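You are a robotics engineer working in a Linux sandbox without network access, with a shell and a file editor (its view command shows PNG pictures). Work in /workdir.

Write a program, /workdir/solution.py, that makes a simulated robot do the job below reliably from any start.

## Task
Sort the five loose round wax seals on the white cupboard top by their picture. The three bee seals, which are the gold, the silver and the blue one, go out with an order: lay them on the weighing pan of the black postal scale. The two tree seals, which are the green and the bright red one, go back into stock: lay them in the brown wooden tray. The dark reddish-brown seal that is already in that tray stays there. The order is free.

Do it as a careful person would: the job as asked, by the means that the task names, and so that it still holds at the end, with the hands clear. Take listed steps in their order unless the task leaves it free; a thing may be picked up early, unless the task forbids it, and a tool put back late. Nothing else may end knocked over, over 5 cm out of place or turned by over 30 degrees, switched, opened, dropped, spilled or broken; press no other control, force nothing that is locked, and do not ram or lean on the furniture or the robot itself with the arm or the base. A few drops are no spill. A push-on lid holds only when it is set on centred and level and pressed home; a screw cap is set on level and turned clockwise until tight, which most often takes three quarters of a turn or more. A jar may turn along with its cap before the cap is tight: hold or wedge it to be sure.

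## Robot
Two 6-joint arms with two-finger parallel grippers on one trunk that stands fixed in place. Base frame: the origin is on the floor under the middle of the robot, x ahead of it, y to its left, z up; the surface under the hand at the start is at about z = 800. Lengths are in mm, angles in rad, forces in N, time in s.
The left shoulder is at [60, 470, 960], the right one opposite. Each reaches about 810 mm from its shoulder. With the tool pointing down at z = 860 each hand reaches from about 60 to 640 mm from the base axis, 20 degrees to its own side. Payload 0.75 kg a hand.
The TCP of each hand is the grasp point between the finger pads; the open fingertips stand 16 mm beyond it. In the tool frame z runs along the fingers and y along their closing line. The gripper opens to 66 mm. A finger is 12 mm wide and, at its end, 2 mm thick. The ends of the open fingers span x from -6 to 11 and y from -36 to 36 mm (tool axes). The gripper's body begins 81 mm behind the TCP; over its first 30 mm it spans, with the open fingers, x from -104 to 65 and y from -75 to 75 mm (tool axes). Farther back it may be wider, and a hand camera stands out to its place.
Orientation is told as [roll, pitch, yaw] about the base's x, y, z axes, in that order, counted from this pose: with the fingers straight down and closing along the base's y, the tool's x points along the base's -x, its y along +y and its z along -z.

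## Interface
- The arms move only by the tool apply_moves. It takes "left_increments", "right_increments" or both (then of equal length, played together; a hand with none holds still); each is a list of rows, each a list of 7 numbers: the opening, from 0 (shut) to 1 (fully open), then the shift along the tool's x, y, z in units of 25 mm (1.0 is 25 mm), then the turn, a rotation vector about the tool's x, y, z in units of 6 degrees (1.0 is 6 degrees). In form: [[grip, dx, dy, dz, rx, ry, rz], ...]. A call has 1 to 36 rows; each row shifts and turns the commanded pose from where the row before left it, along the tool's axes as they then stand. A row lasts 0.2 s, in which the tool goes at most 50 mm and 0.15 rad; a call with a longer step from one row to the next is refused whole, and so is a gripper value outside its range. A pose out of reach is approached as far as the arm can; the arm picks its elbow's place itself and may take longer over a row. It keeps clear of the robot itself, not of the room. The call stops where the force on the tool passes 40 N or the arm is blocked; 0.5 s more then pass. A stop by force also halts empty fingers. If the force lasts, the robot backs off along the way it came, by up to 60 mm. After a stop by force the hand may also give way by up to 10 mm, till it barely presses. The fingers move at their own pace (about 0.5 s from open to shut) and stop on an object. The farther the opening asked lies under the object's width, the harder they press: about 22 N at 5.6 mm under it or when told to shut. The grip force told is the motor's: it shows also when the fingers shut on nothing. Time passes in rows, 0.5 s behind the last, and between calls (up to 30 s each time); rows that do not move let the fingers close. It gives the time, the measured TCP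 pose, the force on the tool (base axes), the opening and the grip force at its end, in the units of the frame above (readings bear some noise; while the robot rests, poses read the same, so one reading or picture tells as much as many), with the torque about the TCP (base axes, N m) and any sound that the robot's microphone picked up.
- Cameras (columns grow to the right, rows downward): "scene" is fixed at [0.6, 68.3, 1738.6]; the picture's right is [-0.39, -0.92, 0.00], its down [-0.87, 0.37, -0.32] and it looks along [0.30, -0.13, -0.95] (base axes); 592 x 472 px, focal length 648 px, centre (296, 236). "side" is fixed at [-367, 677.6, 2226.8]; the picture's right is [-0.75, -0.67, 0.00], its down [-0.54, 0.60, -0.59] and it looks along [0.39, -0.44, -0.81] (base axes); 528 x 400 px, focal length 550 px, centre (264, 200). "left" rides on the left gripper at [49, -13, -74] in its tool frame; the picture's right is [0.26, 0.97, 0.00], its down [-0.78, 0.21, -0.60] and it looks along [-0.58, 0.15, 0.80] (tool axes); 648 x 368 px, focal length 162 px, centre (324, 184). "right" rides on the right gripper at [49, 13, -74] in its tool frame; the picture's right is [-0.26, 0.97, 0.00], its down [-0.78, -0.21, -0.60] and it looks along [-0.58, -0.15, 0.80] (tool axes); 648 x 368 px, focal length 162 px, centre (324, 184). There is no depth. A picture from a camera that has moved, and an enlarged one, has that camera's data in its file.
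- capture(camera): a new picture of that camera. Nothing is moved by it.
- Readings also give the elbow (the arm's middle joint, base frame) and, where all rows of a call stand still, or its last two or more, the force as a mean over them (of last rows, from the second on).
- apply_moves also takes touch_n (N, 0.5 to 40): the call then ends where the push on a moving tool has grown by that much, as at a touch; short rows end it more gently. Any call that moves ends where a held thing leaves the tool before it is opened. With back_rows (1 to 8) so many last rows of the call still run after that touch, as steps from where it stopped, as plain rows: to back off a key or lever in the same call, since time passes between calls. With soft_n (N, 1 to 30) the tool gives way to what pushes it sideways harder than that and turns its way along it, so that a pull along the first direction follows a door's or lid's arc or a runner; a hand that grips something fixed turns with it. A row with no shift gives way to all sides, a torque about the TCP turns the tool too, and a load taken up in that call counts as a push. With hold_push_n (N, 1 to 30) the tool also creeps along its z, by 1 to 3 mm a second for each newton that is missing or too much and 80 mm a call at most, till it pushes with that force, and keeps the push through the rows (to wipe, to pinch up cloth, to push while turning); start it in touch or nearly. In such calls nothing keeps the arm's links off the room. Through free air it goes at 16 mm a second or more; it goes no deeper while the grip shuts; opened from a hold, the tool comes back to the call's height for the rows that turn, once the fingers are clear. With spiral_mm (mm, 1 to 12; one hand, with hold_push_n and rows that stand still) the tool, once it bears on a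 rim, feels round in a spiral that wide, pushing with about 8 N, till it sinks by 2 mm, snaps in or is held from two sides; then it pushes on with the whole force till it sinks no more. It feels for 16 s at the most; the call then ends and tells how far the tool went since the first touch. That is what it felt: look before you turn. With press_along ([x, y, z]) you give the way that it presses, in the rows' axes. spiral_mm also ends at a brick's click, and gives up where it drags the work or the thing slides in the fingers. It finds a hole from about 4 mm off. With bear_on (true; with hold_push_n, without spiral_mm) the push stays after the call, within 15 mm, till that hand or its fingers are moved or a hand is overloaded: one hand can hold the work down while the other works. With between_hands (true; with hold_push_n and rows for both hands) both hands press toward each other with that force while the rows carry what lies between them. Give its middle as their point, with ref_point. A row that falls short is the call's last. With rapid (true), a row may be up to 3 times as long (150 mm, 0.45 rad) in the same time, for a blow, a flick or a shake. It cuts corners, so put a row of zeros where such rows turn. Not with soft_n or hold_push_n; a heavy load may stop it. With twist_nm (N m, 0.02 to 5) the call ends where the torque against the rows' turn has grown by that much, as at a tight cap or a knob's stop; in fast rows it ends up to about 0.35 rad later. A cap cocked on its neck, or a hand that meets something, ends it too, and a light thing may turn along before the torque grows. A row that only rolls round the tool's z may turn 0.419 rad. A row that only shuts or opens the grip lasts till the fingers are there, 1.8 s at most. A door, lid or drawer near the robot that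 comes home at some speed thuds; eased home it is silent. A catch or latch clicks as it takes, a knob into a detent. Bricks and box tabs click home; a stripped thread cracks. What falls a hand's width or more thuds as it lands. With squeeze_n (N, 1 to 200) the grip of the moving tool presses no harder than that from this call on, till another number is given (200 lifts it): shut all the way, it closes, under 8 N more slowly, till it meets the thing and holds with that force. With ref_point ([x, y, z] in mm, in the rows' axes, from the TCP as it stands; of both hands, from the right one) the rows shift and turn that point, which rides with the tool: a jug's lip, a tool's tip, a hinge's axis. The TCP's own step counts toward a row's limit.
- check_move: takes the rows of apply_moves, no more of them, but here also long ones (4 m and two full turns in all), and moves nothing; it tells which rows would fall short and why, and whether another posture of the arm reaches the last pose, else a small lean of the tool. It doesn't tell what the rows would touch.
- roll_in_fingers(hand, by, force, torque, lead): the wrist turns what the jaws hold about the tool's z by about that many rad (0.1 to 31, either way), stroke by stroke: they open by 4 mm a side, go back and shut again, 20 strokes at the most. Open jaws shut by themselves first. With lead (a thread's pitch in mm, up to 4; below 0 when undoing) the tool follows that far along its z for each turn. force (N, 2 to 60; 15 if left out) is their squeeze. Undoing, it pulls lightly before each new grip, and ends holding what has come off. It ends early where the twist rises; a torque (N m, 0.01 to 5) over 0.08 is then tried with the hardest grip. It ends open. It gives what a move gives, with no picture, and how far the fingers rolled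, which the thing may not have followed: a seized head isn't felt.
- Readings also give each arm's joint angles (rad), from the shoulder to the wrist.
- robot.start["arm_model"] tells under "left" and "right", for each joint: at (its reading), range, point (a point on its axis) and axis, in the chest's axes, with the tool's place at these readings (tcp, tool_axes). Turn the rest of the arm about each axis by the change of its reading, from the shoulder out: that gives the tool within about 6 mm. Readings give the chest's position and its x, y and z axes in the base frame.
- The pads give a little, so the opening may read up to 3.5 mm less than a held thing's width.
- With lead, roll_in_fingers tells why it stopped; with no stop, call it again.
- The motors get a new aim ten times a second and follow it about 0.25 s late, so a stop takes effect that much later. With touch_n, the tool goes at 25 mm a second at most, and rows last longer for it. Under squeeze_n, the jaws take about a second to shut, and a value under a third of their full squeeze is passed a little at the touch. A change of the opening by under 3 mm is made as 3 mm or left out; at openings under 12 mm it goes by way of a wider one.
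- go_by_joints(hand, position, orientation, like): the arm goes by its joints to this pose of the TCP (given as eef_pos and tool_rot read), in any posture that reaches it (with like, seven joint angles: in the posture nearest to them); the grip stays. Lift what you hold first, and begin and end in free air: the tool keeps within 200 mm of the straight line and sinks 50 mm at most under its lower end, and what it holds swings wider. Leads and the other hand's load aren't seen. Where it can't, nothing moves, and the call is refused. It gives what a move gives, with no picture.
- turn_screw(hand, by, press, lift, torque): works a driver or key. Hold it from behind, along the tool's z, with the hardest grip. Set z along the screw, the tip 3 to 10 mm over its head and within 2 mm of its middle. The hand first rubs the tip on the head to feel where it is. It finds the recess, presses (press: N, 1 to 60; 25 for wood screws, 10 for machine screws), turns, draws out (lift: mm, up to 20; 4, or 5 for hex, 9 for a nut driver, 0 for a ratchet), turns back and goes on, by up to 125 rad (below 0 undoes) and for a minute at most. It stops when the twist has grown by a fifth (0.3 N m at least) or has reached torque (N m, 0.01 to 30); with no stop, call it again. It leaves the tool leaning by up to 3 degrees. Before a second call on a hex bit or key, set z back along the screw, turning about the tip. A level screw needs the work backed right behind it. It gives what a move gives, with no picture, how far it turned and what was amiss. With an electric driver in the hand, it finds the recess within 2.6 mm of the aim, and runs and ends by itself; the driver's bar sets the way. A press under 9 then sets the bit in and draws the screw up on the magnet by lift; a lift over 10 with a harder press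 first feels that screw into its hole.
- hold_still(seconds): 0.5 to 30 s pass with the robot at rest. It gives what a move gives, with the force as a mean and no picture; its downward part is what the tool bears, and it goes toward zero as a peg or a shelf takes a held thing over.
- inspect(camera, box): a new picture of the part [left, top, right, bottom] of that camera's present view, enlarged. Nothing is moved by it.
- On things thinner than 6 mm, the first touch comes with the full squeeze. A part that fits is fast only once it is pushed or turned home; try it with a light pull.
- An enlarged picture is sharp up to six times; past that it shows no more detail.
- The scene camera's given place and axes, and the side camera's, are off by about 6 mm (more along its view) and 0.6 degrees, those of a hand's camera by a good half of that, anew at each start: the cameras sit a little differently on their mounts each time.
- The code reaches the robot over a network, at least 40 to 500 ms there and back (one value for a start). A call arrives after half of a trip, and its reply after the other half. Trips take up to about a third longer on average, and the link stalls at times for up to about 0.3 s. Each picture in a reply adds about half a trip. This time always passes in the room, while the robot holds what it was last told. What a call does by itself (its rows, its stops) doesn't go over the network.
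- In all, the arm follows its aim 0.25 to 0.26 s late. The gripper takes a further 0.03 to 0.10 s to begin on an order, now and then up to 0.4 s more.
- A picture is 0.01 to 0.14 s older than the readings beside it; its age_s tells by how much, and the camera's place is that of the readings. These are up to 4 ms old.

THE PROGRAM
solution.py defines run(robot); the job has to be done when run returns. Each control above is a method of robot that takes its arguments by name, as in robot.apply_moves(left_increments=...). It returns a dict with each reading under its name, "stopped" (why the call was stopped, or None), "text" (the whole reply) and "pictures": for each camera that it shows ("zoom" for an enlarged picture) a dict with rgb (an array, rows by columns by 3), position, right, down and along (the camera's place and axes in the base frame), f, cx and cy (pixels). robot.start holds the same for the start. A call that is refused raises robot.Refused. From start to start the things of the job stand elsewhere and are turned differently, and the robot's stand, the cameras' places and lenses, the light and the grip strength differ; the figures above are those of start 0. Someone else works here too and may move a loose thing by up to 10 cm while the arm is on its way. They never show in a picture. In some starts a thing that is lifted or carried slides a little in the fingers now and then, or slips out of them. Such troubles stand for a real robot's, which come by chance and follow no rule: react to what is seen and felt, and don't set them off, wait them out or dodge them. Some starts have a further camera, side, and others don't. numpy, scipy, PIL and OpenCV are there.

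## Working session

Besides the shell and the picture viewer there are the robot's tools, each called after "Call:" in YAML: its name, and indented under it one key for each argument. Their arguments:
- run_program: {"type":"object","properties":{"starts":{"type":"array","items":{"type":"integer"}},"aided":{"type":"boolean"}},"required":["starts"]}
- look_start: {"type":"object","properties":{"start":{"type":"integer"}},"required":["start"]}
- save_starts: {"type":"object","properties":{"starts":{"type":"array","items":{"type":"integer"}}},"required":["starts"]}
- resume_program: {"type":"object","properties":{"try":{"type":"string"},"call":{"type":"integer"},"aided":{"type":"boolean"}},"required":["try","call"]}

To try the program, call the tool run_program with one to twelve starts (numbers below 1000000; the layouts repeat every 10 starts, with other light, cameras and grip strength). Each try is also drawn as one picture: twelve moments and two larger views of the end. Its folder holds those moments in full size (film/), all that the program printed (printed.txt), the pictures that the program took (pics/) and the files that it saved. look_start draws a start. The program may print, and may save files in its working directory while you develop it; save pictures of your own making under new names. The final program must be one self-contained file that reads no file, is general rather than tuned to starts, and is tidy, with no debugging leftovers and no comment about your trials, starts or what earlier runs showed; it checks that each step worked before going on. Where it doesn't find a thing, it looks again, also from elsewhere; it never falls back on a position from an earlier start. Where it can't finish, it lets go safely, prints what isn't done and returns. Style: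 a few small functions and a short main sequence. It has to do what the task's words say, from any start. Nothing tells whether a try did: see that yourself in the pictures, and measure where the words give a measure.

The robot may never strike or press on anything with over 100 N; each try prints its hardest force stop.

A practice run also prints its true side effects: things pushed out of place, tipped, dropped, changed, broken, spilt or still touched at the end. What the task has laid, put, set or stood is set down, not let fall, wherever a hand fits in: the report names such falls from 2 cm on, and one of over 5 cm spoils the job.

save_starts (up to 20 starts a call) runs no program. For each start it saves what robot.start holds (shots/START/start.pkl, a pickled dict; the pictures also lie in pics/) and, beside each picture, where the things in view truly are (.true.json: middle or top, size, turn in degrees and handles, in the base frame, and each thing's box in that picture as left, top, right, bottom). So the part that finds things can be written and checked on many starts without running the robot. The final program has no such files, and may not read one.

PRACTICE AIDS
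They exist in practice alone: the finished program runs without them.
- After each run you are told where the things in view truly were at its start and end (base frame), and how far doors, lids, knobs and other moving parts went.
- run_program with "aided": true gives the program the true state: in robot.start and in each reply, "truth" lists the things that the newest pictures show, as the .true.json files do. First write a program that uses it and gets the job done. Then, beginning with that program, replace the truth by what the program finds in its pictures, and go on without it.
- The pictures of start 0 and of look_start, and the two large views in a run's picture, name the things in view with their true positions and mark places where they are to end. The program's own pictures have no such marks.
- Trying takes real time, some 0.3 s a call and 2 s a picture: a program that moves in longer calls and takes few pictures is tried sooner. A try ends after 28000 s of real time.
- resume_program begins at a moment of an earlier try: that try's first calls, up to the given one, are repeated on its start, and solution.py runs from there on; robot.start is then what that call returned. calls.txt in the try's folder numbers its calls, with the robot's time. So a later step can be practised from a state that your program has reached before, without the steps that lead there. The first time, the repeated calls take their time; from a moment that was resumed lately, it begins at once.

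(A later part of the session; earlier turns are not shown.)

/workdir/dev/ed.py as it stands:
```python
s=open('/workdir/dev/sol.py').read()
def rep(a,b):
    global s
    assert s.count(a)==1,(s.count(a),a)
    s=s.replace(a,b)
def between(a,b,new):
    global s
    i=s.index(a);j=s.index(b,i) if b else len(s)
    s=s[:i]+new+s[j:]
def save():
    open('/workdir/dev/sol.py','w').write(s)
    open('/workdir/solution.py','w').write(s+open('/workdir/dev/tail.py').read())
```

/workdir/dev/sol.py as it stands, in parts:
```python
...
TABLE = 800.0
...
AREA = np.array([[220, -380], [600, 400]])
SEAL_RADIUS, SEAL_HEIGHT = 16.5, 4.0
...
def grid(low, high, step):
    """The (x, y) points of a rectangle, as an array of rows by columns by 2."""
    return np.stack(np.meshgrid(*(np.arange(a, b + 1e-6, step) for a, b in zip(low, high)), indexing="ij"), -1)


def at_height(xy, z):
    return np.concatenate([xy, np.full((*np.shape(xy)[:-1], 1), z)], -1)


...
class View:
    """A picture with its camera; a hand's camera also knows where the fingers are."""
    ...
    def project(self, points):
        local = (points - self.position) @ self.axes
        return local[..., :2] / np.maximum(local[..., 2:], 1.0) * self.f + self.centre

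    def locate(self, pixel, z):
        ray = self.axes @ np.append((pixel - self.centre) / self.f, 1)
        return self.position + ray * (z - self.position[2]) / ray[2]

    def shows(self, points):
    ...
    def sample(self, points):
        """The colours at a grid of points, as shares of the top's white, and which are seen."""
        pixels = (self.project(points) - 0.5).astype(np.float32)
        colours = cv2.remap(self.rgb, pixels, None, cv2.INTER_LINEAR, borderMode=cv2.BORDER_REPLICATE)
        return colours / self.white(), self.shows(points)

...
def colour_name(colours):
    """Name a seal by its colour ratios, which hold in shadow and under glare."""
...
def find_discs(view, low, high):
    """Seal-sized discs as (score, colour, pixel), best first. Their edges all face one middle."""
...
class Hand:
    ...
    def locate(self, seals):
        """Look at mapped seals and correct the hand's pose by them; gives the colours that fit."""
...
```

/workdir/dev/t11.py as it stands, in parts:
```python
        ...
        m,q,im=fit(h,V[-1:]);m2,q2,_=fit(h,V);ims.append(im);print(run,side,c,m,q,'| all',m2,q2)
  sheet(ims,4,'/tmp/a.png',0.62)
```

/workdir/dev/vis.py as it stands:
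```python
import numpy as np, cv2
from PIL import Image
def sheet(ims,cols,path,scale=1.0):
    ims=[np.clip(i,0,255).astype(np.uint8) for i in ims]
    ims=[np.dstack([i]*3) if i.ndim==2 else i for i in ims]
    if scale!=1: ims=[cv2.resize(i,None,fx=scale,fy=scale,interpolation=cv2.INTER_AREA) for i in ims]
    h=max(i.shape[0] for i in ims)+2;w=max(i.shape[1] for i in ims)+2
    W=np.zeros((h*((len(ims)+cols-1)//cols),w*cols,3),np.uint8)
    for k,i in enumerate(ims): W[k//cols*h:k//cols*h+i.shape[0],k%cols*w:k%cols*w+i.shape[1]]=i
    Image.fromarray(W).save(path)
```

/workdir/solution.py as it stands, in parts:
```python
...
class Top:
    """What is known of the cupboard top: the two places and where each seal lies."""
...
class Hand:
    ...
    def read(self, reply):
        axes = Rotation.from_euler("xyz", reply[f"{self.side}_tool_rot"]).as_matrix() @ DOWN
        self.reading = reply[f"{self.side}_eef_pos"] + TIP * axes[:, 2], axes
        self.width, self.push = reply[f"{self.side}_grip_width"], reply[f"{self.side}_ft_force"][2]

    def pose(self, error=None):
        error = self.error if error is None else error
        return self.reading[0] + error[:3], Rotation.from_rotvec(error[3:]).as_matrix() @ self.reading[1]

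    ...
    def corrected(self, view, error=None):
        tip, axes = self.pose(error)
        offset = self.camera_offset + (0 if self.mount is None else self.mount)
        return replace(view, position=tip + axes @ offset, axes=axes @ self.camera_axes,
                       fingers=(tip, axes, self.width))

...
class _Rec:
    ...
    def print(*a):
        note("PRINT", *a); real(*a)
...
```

```bash
cd /workdir && n=$(grep -n "do not stand" runs/008_start5/trace.txt | cut -d: -f1); sed -n "$((n-17)),${n}p" runs/008_start5/trace.txt | cut -c1-175; grep "silver seal is not where" runs/008_start5/trace.txt; cat > dev/replay.py <<'E'
"replay logs through the run's own solution.py and collect labelled views"
import sys,pickle,importlib.util,numpy as np,cv2,os,copy
sys.path.insert(0,'/workdir/dev')
def load(run):
    L=pickle.load(open(f'/workdir/runs/{run}/log.pkl','rb'))
    return L
def dec(r):
    r=dict(r)
    if 'pictures' in r: r['pictures']={k:{**p,'rgb':cv2.imdecode(p['jpg'],cv2.IMREAD_UNCHANGED)} for k,p in r['pictures'].items()}
    return r
class Fake:
    class Refused(Exception): pass
    def __init__(s,L): s.L,s.n,s.start=L,0,dec(L[0][2])
    def __getattr__(s,name):
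        def call(**k):
            s.n+=1; assert s.L[s.n][0]==name,(s.n,name,s.L[s.n][0]); return dec(s.L[s.n][2])
        return call
def module(run):
    src=open(f'/workdir/runs/{run}/solution.py').read().split('# ================= debug harness')[0]
    import types; m=types.ModuleType('m'); sys.modules['m']=m; exec(src,m.__dict__); m.note=lambda *a:None; m.print=lambda *a:None
    return m
def collect(run):
    m=module(run);L=load(run);R=Fake(L);out=[]
    look=m.Hand.look;loc=m.Hand.locate;init=m.Top.__init__;S={}
    def look2(h,box=None):
        S['v']=look(h,box);return S['v']
    def loc2(h,seals):
        c=loc(h,seals);v=h.corrected(S['v'])
        out.append(dict(run=run,call=R.n,kind='hand',z=h.pose()[0][2],seals=dict(S['top'].seals),asked=list(seals),found=c,cam=(v.position,v.axes,v.f,v.centre,v.fingers),jpg=list(L[R.n][2]['pictures'].values())[0]['jpg']));return c
    def init2(t,robot):
        init(t,robot);S['top']=t
        for i,v in enumerate(t.tiles):
            n=R.n-len(t.tiles)+1+i
            out.append(dict(run=run,call=n,kind='tile',z=2000,seals=dict(t.seals),cam=(v.position,v.axes,v.f,v.centre,None),jpg=L[n][2]['pictures']['zoom']['jpg']))
    m.Hand.look=look2;m.Hand.locate=loc2;m.Top.__init__=init2
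    m.run(R)
    os.makedirs('/workdir/data',exist_ok=True);pickle.dump(out,open(f'/workdir/data/{run}.pkl','wb'))
    return len(out)
if __name__=='__main__':
    for run in sys.argv[1:]: print(run,collect(run))
E
(python dev/replay.py 007_start0 007_start2 007_start7 & python dev/replay.py 008_start3 008_start5 008_start8; wait); df -h /workdir | tail -1; du -sh runs data
```

```text
[254] spot (5.35 5.91 [ 455.5 -221.5  803. ])
[254] ROLL 0
[255] drive right 386.60 cmd [430.  -49.2 952.6] read [429.7 -47.2 963.5] true [430.7 -45.2 960.9] tilt [-1.2 -0.3] F [-1.5, -1.2, 2.0] w 50.00 None
[256] drive right 388.20 cmd [430.  -49.2 912.6] read [428.5 -51.  897.6] true [429.5 -49.1 895. ] tilt [ 1.7 -0.4] F [24.0, 27.4, 2.3] w 50.00 None
[257] locate right ['green'] 1 0.33 [ 2.6 -1.1 -2.7] [-0.5 -2.9  4.1] sd [1.3 1.1 1.7 0.5 0.7 1.2]
[258] drive right 390.40 cmd [428.3 -46.2 849.7] read [426.7 -50.8 843.8] true [429.4 -51.9 841.2] tilt [ 0.8 -0.4] F [14.7, 16.0, 1.5] w 50.00 None
[259] locate right ['green'] 1 0.02 [ 3.3 -1.6 -2.7] [-0.4 -2.9  4.1] sd [1.1 1.  2.2 0.6 0.8 1.6]
[260] drive right 392.30 cmd [428.8 -40.2 828. ] read [427.5 -44.3 835.2] true [430.8 -45.9 832.6] tilt [-0.2 -0.3] F [-16.3, -20.1, 0.4] w 50.00 None
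[261] locate right ['green'] 1 0.01 [ 3.2 -1.1 -2.6] [-0.4 -2.9  4.1] sd [1.1 1.  2.7 0.7 0.8 2. ]
[262] drive right 394.70 cmd [428.7 -41.  797.9] read [430.8 -40.5 809.8] true [434.  -41.7 807.2] tilt [-0.9 -0.3] F [2.1, 2.6, 5.5] w 50.00 None
[263] drive right 396.10 cmd [428.7 -41.  795.4] read [430.7 -40.2 806.6] true [433.9 -41.4 804. ] tilt [-0.9 -0.3] F [2.3, 2.6, 5.5] w 50.00 None
[264] drive right 397.40 cmd [428.7 -41.  792.9] read [431.  -40.1 803.6] true [434.2 -41.3 801. ] tilt [-0.9 -0.3] F [3.0, 2.4, 4.1] w 50.00 None
[265] drive right 398.80 cmd [428.7 -41.  790.4] read [431.  -40.  802.6] true [434.2 -41.2 800. ] tilt [-0.9 -0.2] F [0.3, -0.1, 9.3] w 49.90 None
[266] drive right 400.10 cmd [428.7 -41.  787.9] read [431.1 -39.9 802.6] true [434.3 -41.1 800. ] tilt [-0.9 -0.3] F [-14.5, -16.6, 7.6] w 49.90 None
[267] drive right 401.50 cmd [428.7 -41.  785.4] read [431.2 -39.8 802.6] true [434.4 -40.9 800. ] tilt [-1.  -0.2] F [-15.0, -19.1, 11.2] w 49.90 None
[268] locate right ['green'] 1 0.04 [ 2.2 -1.1 -2.8] [-0.4 -2.9  4. ] sd [1.4 1.  3.  0.8 0.9 2.3]
[268] at touch -0.03 [ 5.8 -1.4  0.6]
[268] PRINT Once more: the fingertips do not stand beside the green seal.
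[161] PRINT Once more: the silver seal is not where it was.
007_start0 39
007_start2 53
007_start7 47
008_start3 98
008_start5 98
008_start8 57
/dev/vda        252G  2.4G   79G   3% /
801M	runs
130M	data
```

```bash
cd /workdir && cat > dev/ev.py <<'E'
import sys,pickle,glob,numpy as np,cv2
sys.path.insert(0,'/workdir/dev')
import sol
from sol import *
from vis import sheet
def views(pattern='*',step=1):
    for f in sorted(glob.glob(f'/workdir/data/{pattern}.pkl')):
        for e in pickle.load(open(f,'rb'))[::step]:
            yield e,View(cv2.imdecode(e['jpg'],cv2.IMREAD_UNCHANGED).astype(np.float32),*e['cam'])
def scoremap(v,low,high,res=1,off=0.1,blur=1,floor=0.015,r0=11,r1=18,pre=0):
    points=at_height(grid(low,high,res),802)
    colours,seen=v.sample(points)
    image=cv2.GaussianBlur(np.log(colours+off),(0,0),blur/res)
    slope=(cv2.Sobel(image,-1,0,1)+1j*cv2.Sobel(image,-1,1,0))/8/res
    edges=(slope**2).mean(2)/((abs(slope)**2).mean(2)+floor**2)*seen
    offsets=grid((-18,-18),(18,18),res)@[1,1j]
    ring=(abs(offsets)>=r0)&(abs(offsets)<=r1)
    kernel=ring*np.exp(2j*np.angle(offsets))/ring.sum()
    score=cv2.filter2D(edges.real,-1,kernel.real)+cv2.filter2D(edges.imag,-1,kernel.imag)
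    vis=cv2.filter2D(seen.astype(np.float32),-1,ring/ring.sum(),borderType=cv2.BORDER_CONSTANT)
    return points,cv2.GaussianBlur(score,(0,0),1/res),vis,colours
if __name__=='__main__':
    cfgs=[dict(),dict(off=.04),dict(floor=.007),dict(res=.5,blur=.5),dict(res=.5,blur=.5,floor=.008,off=.05),dict(res=.5,blur=.7,floor=.008,off=.05),dict(res=.5,blur=.5,floor=.008,off=.05,r0=10,r1=17),dict(floor=.007,r0=10,r1=17)]
    R=[{} for c in cfgs]
    for e,v in views():
        kind='tile' if e['kind']=='tile' else 'high' if e['z']>890 else 'close'
        if kind=='tile' and e['call']%3: continue
        for col,p in e['seals'].items():
            if kind=='close' and col not in e['asked']: continue
            if not v.shows(p): continue
            for cfg,r in zip(cfgs,R):
                pts,sc,vis,_=scoremap(v,p[:2]-32,p[:2]+32,**cfg)
                d=np.linalg.norm(pts-p,axis=-1) if p[2]<803 else np.linalg.norm(pts-v.locate(v.project(p),802),axis=-1)
                if d.min()>1 or vis.flat[d.argmin()]<.92: break
                r.setdefault((kind,col),[]).append(sc[d<5].max())
    for cfg,r in zip(cfgs,R):
        print(cfg)
        for kind in('tile','high','close'):
            print('   ',kind,*[f"{c}:{len(r[kind,c])} {np.percentile(r[kind,c],[3,15,50]).round(2)}" for c in('silver','gold','blue','brown') if (kind,c) in r])
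E
time python dev/ev.py
```

```text
{}
    tile silver:33 [0.59 0.61 0.68] gold:37 [0.73 0.74 0.76] blue:33 [0.73 0.75 0.78] brown:30 [0.6  0.6  0.64]
    high silver:47 [0.41 0.48 0.62] gold:74 [0.57 0.64 0.69] blue:48 [0.62 0.71 0.76] brown:58 [0.45 0.52 0.58]
    close silver:37 [0.33 0.44 0.53] gold:34 [0.16 0.61 0.67] blue:26 [0.56 0.61 0.71]
{'off': 0.04}
    tile silver:33 [0.59 0.61 0.68] gold:37 [0.73 0.75 0.76] blue:33 [0.74 0.76 0.78] brown:30 [0.6  0.61 0.65]
    high silver:47 [0.42 0.48 0.63] gold:74 [0.57 0.64 0.7 ] blue:48 [0.64 0.72 0.76] brown:58 [0.46 0.53 0.59]
    close silver:37 [0.34 0.45 0.54] gold:34 [0.17 0.63 0.68] blue:26 [0.56 0.62 0.72]
{'floor': 0.007}
    tile silver:33 [0.62 0.64 0.71] gold:37 [0.75 0.76 0.79] blue:33 [0.75 0.77 0.8 ] brown:30 [0.62 0.63 0.67]
    high silver:47 [0.44 0.51 0.66] gold:74 [0.59 0.66 0.71] blue:48 [0.66 0.73 0.78] brown:58 [0.46 0.55 0.6 ]
    close silver:37 [0.35 0.46 0.55] gold:34 [0.17 0.62 0.69] blue:26 [0.57 0.62 0.73]
{'res': 0.5, 'blur': 0.5}
    tile silver:33 [0.57 0.57 0.67] gold:37 [0.64 0.66 0.74] blue:33 [0.67 0.72 0.75] brown:30 [0.64 0.64 0.68]
    high silver:47 [0.56 0.6  0.67] gold:74 [0.6  0.66 0.72] blue:46 [0.61 0.67 0.73] brown:58 [0.48 0.55 0.63]
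    close silver:37 [0.46 0.57 0.63] gold:34 [0.16 0.63 0.69] blue:26 [0.62 0.64 0.67]
{'res': 0.5, 'blur': 0.5, 'floor': 0.008, 'off': 0.05}
    tile silver:33 [0.58 0.59 0.68] gold:37 [0.66 0.67 0.74] blue:33 [0.68 0.73 0.77] brown:30 [0.64 0.65 0.69]
    high silver:47 [0.58 0.62 0.7 ] gold:74 [0.61 0.67 0.74] blue:46 [0.64 0.68 0.74] brown:58 [0.49 0.56 0.65]
    close silver:37 [0.47 0.58 0.64] gold:34 [0.17 0.64 0.7 ] blue:26 [0.62 0.65 0.68]
{'res': 0.5, 'blur': 0.7, 'floor': 0.008, 'off': 0.05}
    tile silver:33 [0.59 0.6  0.7 ] gold:37 [0.68 0.69 0.77] blue:33 [0.72 0.74 0.78] brown:30 [0.65 0.66 0.7 ]
    high silver:47 [0.57 0.6  0.7 ] gold:74 [0.63 0.68 0.74] blue:46 [0.65 0.72 0.75] brown:58 [0.5  0.56 0.65]
    close silver:37 [0.46 0.57 0.64] gold:34 [0.17 0.66 0.72] blue:26 [0.61 0.66 0.7 ]
{'res': 0.5, 'blur': 0.5, 'floor': 0.008, 'off': 0.05, 'r0': 10, 'r1': 17}
    tile silver:33 [0.54 0.55 0.68] gold:37 [0.63 0.65 0.72] blue:33 [0.66 0.69 0.75] brown:30 [0.62 0.63 0.66]
    high silver:47 [0.57 0.61 0.68] gold:74 [0.59 0.63 0.69] blue:46 [0.6  0.63 0.7 ] brown:58 [0.45 0.54 0.6 ]
    close silver:37 [0.47 0.58 0.63] gold:34 [0.16 0.63 0.69] blue:26 [0.58 0.62 0.66]
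{'floor': 0.007, 'r0': 10, 'r1': 17}
    tile silver:33 [0.57 0.58 0.66] gold:37 [0.69 0.7  0.74] blue:33 [0.69 0.71 0.74] brown:30 [0.56 0.6  0.64]
    high silver:47 [0.4  0.49 0.61] gold:74 [0.54 0.58 0.65] blue:46 [0.6  0.67 0.71] brown:58 [0.43 0.51 0.57]
    close silver:37 [0.34 0.43 0.54] gold:34 [0.15 0.55 0.65] blue:26 [0.47 0.54 0.67]
real	0m41.701s
user	0m41.714s
sys	0m0.164s
```

```bash
cd /workdir && python - <<'E'
import sys; sys.path.insert(0,'dev')
from ed import *
between('def find_discs','def hsv','''def find_discs(view, low, high, step=0.5):
    """Seal-sized discs as (score, colour, pixel), best first. Their edges all face one middle."""
    points = at_height(grid(low, high, step), TABLE + SEAL_HEIGHT / 2)
    colours, seen = view.sample(points)
    image = cv2.GaussianBlur(np.log(colours + 0.05), (0, 0), 0.7 / step)
    slope = (cv2.Sobel(image, -1, 0, 1) + 1j * cv2.Sobel(image, -1, 1, 0)) / (8 * step)
    edges = (slope ** 2).mean(2) / ((abs(slope) ** 2).mean(2) + 0.008 ** 2) * seen
    offsets = grid((-18, -18), (18, 18), step) @ [1, 1j]
    ring, n = (abs(offsets) >= 11) & (abs(offsets) <= 18), len(offsets) // 2
    kernel = ring * np.exp(2j * np.angle(offsets)) / ring.sum()
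    score = cv2.filter2D(edges.real, -1, kernel.real) + cv2.filter2D(edges.imag, -1, kernel.imag)
    score = cv2.GaussianBlur(score, (0, 0), 1 / step)
    peaks = (score == maximum_filter(score, n)) & (score > 0.35)
    discs = []
    for i, j in np.argwhere(peaks[n:-n, n:-n]) + n:
        around = np.s_[i - n:i + n + 1, j - n:j + n + 1]
        if seen[around][ring].mean() > 0.85:
            discs.append((score[i, j], colour_name(colours[around][abs(offsets) < 14]), view.project(points[i, j])))
    return sorted(discs, key=lambda disc: -disc[0])


''')
save()
E
cat > dev/fp.py <<'E'
from ev import *
import time
F=[];T=[];wrong=[];t0=time.time();n=0
for e,v in views(sys.argv[1] if len(sys.argv)>1 else '*'):
    kind='tile' if e['kind']=='tile' else 'high' if e['z']>890 else 'close'
    if kind=='close': continue
    n+=1
    for sc,c,px in find_discs(v,*AREA):
        d={k:np.linalg.norm(v.locate(px,p[2])-p) for k,p in e['seals'].items()};k=min(d,key=d.get)
        patch=v.sample(v.locate(px,802)+at_height(grid((-30,-30),(30,30),.6),0))[0]*220
        if d[k]<8:
            T.append((sc,kind,k,patch,e['run'],e['call']))
            if c!=k: wrong.append((sc,kind,k+'>'+c,patch,e['run'],e['call']))
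        else: F.append((sc,kind,c,patch,e['run'],e['call']))
print((time.time()-t0)/n,len(T),len(F),len(wrong))
def lab(o):
    im=np.clip(o[3],0,255).astype(np.uint8).copy();cv2.putText(im,f'{o[0]:.2f} {o[1][0]} {o[2]}',(1,10),0,.36,(255,0,255),1);cv2.putText(im,f'{o[4][9:]} {o[5]}',(1,97),0,.36,(255,0,255),1);return im
def uniq(X,n):
    out=[];seen={}
    for o in X:
        key=(o[1],o[2],o[4]);seen[key]=seen.get(key,0)+1
        if seen[key]<=1: out.append(o)
    return out[:n]
pad=lambda X,n:[lab(o) for o in X]+[np.zeros((101,101,3))]*(n-len(X))
sheet(pad(uniq(sorted(F,key=lambda o:-o[0]),30),30)+pad(uniq(sorted(T,key=lambda o:o[0]),30),30)+pad(uniq(wrong,15),15),15,'/tmp/a.png')
E
cd dev && python fp.py
```

```text
0.3884056221849565 1014 604 0
```

View /tmp/a.png

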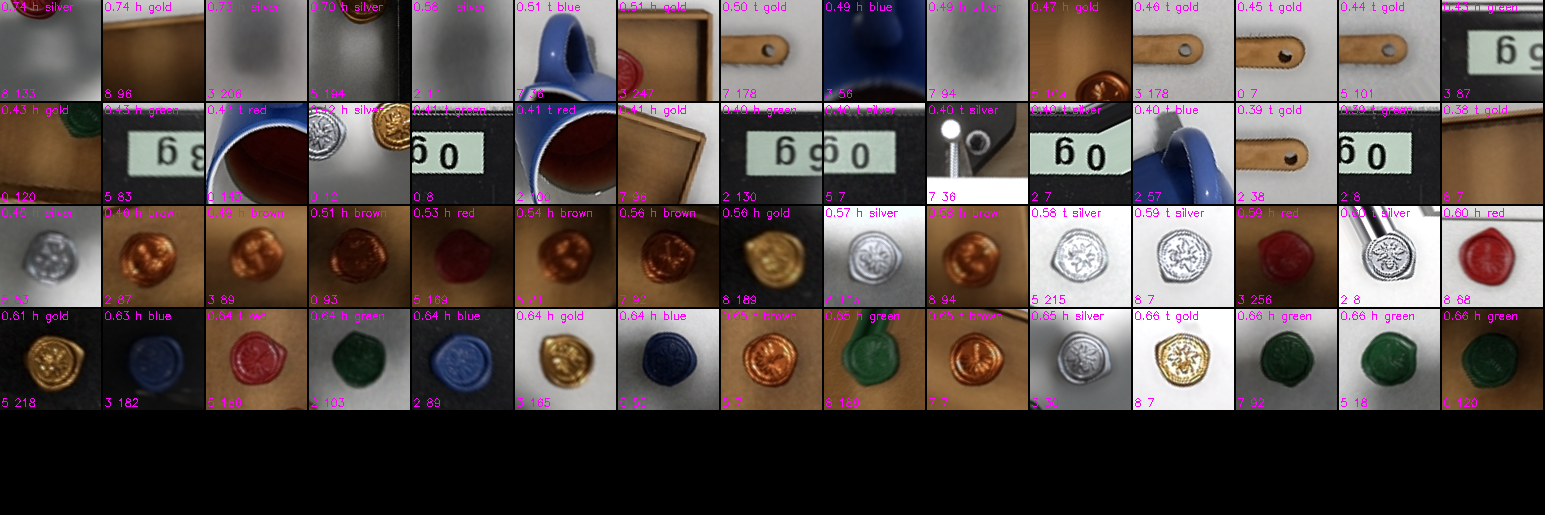

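```bash
cd /workdir && python - <<'E'
import sys; sys.path.insert(0,'dev')
from ed import *
between('def find_discs','def hsv','''def find_discs(view, low, high, step=0.5):
    """Seal-sized discs as (score, colour, pixel), best first. Their edges face one middle, all the way round."""
    points = at_height(grid(low, high, step), TABLE + SEAL_HEIGHT / 2)
    colours, seen = view.sample(points)
    image = np.log(colours + 0.05)
    image = cv2.GaussianBlur(image, (0, 0), 0.7 / step) - cv2.GaussianBlur(image, (0, 0), 3 / step)
    slope = (cv2.Sobel(image, -1, 0, 1) + 1j * cv2.Sobel(image, -1, 1, 0)) / (8 * step)
    edges = (slope ** 2).mean(2) / ((abs(slope) ** 2).mean(2) + 0.008 ** 2) * seen
    offsets = grid((-18, -18), (18, 18), step) @ [1, 1j]
    ring, n = (abs(offsets) >= 11) & (abs(offsets) <= 18), len(offsets) // 2
    sectors = (np.angle(offsets[ring]) * 4 / np.pi % 8).astype(int)
    facing = ring * np.exp(2j * np.angle(offsets))
    fit = cv2.filter2D(edges.real, -1, facing.real) + cv2.filter2D(edges.imag, -1, facing.imag)
    fit = cv2.GaussianBlur(fit, (0, 0), 1 / step) / ring.sum()
    peaks = (fit == maximum_filter(fit, n)) & (fit > 0.3)
    discs = []
    for i, j in np.argwhere(peaks[n:-n, n:-n]) + n:
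        around = np.s_[i - n:i + n + 1, j - n:j + n + 1]
        if seen[around][ring].mean() > 0.9:
            shares = np.bincount(sectors, (edges[around] * facing.conj()).real[ring]) / np.bincount(sectors)
            discs.append((np.sort(shares)[:4].mean(), colour_name(colours[around][abs(offsets) < 14]), view.project(points[i, j])))
    return sorted((disc for disc in discs if disc[0] > 0.2), key=lambda disc: -disc[0])


''')
save()
E
cd dev && sed -i "s/    if kind=='close': continue/    lo,hi=AREA if kind!='close' else (v.position[:2]-130,v.position[:2]+130)/; s/find_discs(v,\*AREA)/find_discs(v,lo,hi)/; s/o\[1\]\[0\]/o[1][0:2]/" fp.py && python fp.py
```

```text
0.3080719575590017 1163 324 0
```

View /tmp/a.png

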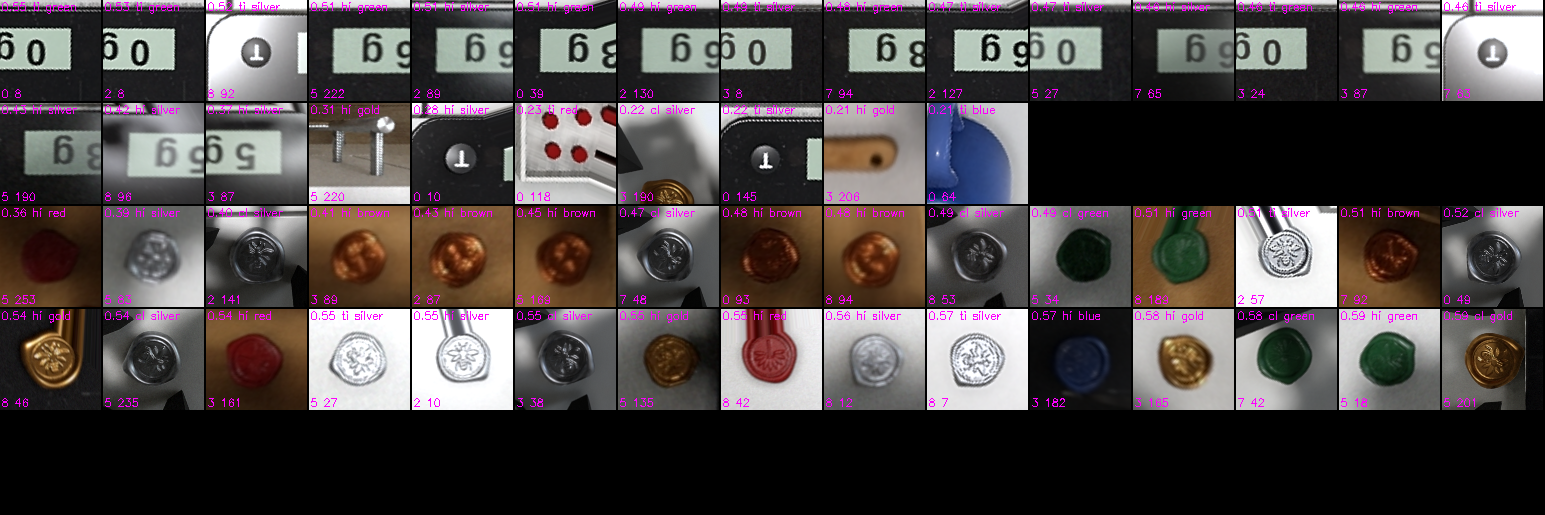

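```bash
cd /workdir/dev && cat > mk.py <<'E'
from ev import *
P=[]
for e,v in views(sys.argv[1] if len(sys.argv)>1 else '*'):
    kind='tile' if e['kind']=='tile' else 'high' if e['z']>890 else 'close'
    lo,hi=AREA if kind!='close' else (v.position[:2]-130,v.position[:2]+130)
    for sc,c,px in find_discs(v,lo,hi):
        d={k:np.linalg.norm(v.locate(px,p[2])-p) for k,p in e['seals'].items()};k=min(d,key=d.get)
        col,seen=v.sample(v.locate(px,802)+at_height(grid((-27,-27),(27,27),.5),0))
        P.append((k if d[k]<8 else None,kind,c,col.astype(np.float16),seen,e['run'],e['call']))
pickle.dump(P,open('/tmp/P.pkl','wb'))
E
python mk.py; cat > tune.py <<'E'
from ev import *
P=pickle.load(open('/tmp/P.pkl','rb'))
def score(col,seen,mode='hp',ns=8,worst=.5,r0=11,r1=18,hp=3,floor=.008):
    step=.5;image=np.log(col.astype(np.float32)+.05)
    g=lambda s:(lambda im:(cv2.Sobel(im,-1,0,1)+1j*cv2.Sobel(im,-1,1,0))/(8*step))(cv2.GaussianBlur(image,(0,0),s/step))
    lp=g(.7);h=lp-g(hp)
    if mode=='hp': edges=(h**2).mean(2)/((abs(h)**2).mean(2)+floor**2)
    if mode=='prod': edges=(h*lp).mean(2)/((abs(h*lp)).mean(2)+floor**2)
    if mode=='gate': edges=(lp**2).mean(2)/((abs(lp)**2).mean(2)+(abs(lp-h)**2).mean(2)+floor**2)
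    off=grid((-27,-27),(27,27),step)@[1,1j];ring=(abs(off)>=r0)&(abs(off)<=r1)
    sec=(np.angle(off[ring])*ns/2/np.pi%ns).astype(int)
    sh=np.bincount(sec,(edges*seen*np.exp(-2j*np.angle(off))).real[ring])/np.bincount(sec)
    return np.sort(sh)[:int(ns*worst)].mean()
for cfg in [dict(),dict(ns=16),dict(ns=24),dict(ns=16,r0=13),dict(mode='prod'),dict(mode='prod',ns=16),dict(mode='gate'),dict(mode='gate',ns=16),dict(ns=16,hp=2),dict(ns=24,hp=2),dict(ns=24,hp=1.5,floor=.005),dict(mode='prod',ns=24,hp=2)]:
    S=np.array([score(p[3],p[4],**cfg) for p in P]);true=np.array([p[0] is not None for p in P]);tile=np.array([p[1]=='tile' for p in P]);br=np.array([p[0]=='brown' for p in P])
    print(cfg,'tile true',np.percentile(S[true&tile&~br],[0,2,50]).round(2),'false',np.sort(S[~true&tile])[::-1][[0,5,20]].round(2),'| hand true',np.percentile(S[true&~tile&~br],[0,2,50]).round(2),'false',np.sort(S[~true&~tile])[::-1][[0,5,20]].round(2))
E
python tune.py
```

```text
{} tile true [0.51 0.56 0.74] false [0.55 0.5  0.47] | hand true [0.36 0.51 0.72] false [0.51 0.46 0.4 ]
{'ns': 16} tile true [0.5  0.52 0.72] false [0.5  0.47 0.42] | hand true [0.33 0.49 0.71] false [0.37 0.35 0.3 ]
{'ns': 24} tile true [0.49 0.53 0.72] false [0.5  0.46 0.41] | hand true [0.33 0.48 0.7 ] false [0.39 0.36 0.3 ]
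{'ns': 16, 'r0': 13} tile true [0.46 0.58 0.75] false [0.37 0.34 0.31] | hand true [0.33 0.49 0.72] false [0.36 0.33 0.27]
{'mode': 'prod'} tile true [0.18 0.25 0.51] false [0.3  0.28 0.26] | hand true [-0.01  0.17  0.43] false [0.2  0.18 0.1 ]
{'mode': 'prod', 'ns': 16} tile true [0.15 0.23 0.49] false [0.21 0.2  0.18] | hand true [-0.05  0.14  0.41] false [0.18 0.13 0.07]
{'mode': 'gate'} tile true [0.36 0.42 0.56] false [0.25 0.24 0.24] | hand true [0.18 0.34 0.49] false [0.27 0.25 0.24]
{'mode': 'gate', 'ns': 16} tile true [0.35 0.41 0.55] false [0.2  0.17 0.16] | hand true [0.19 0.33 0.48] false [0.19 0.18 0.15]
{'ns': 16, 'hp': 2} tile true [0.49 0.52 0.72] false [0.37 0.34 0.33] | hand true [0.3  0.49 0.7 ] false [0.36 0.34 0.3 ]
{'ns': 24, 'hp': 2} tile true [0.48 0.52 0.72] false [0.36 0.34 0.33] | hand true [0.3  0.49 0.69] false [0.38 0.36 0.29]
{'ns': 24, 'hp': 1.5, 'floor': 0.005} tile true [0.47 0.54 0.72] false [0.31 0.3  0.29] | hand true [0.27 0.48 0.7 ] false [0.34 0.32 0.27]
{'mode': 'prod', 'ns': 24, 'hp': 2} tile true [0.09 0.17 0.4 ] false [0.16 0.14 0.13] | hand true [-0.13  0.06  0.33] false [0.11 0.07 0.02]
```

```bash
cd /workdir/dev && sed -i "s/^for cfg in .*/for cfg in [dict(mode='gate',ns=16,**k) for k in (dict(hp=2),dict(hp=5),dict(r0=12.5),dict(r0=12.5,r1=17),dict(r0=13,r1=19),dict(r0=12,floor=.004),dict(r0=12,floor=.015),dict(r0=12,worst=.7))]+[dict(ns=16,hp=1.5,floor=.005,r0=12.5),dict(ns=16,hp=2,floor=.005,r0=13,r1=19),dict(ns=16,hp=2,floor=.005,r0=12,r1=18)]:/" tune.py && python tune.py
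```

```text
{'mode': 'gate', 'ns': 16, 'hp': 2} tile true [0.33 0.37 0.5 ] false [0.17 0.15 0.15] | hand true [0.18 0.29 0.44] false [0.18 0.16 0.13]
{'mode': 'gate', 'ns': 16, 'hp': 5} tile true [0.39 0.46 0.61] false [0.23 0.2  0.19] | hand true [0.19 0.37 0.54] false [0.21 0.19 0.17]
{'mode': 'gate', 'ns': 16, 'r0': 12.5} tile true [0.3  0.45 0.56] false [0.22 0.18 0.18] | hand true [0.21 0.36 0.51] false [0.21 0.2  0.17]
{'mode': 'gate', 'ns': 16, 'r0': 12.5, 'r1': 17} tile true [0.36 0.49 0.59] false [0.25 0.21 0.19] | hand true [0.23 0.34 0.53] false [0.22 0.2  0.18]
{'mode': 'gate', 'ns': 16, 'r0': 13, 'r1': 19} tile true [0.24 0.4  0.48] false [0.17 0.15 0.13] | hand true [0.11 0.32 0.46] false [0.21 0.18 0.15]
{'mode': 'gate', 'ns': 16, 'r0': 12, 'floor': 0.004} tile true [0.32 0.43 0.55] false [0.21 0.18 0.17] | hand true [0.21 0.35 0.5 ] false [0.21 0.19 0.16]
{'mode': 'gate', 'ns': 16, 'r0': 12, 'floor': 0.015} tile true [0.31 0.43 0.55] false [0.21 0.18 0.17] | hand true [0.21 0.35 0.5 ] false [0.2  0.18 0.16]
{'mode': 'gate', 'ns': 16, 'r0': 12, 'worst': 0.7} tile true [0.39 0.45 0.57] false [0.24 0.22 0.21] | hand true [0.27 0.39 0.53] false [0.25 0.23 0.21]
{'ns': 16, 'hp': 1.5, 'floor': 0.005, 'r0': 12.5} tile true [0.48 0.6  0.75] false [0.33 0.31 0.3 ] | hand true [0.3  0.5  0.72] false [0.35 0.33 0.3 ]
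{'ns': 16, 'hp': 2, 'floor': 0.005, 'r0': 13, 'r1': 19} tile true [0.45 0.6  0.76] false [0.3  0.28 0.27] | hand true [0.33 0.5  0.73] false [0.33 0.3  0.28]
{'ns': 16, 'hp': 2, 'floor': 0.005, 'r0': 12, 'r1': 18} tile true [0.49 0.58 0.74] false [0.36 0.34 0.33] | hand true [0.34 0.51 0.72] false [0.38 0.35 0.32]
```

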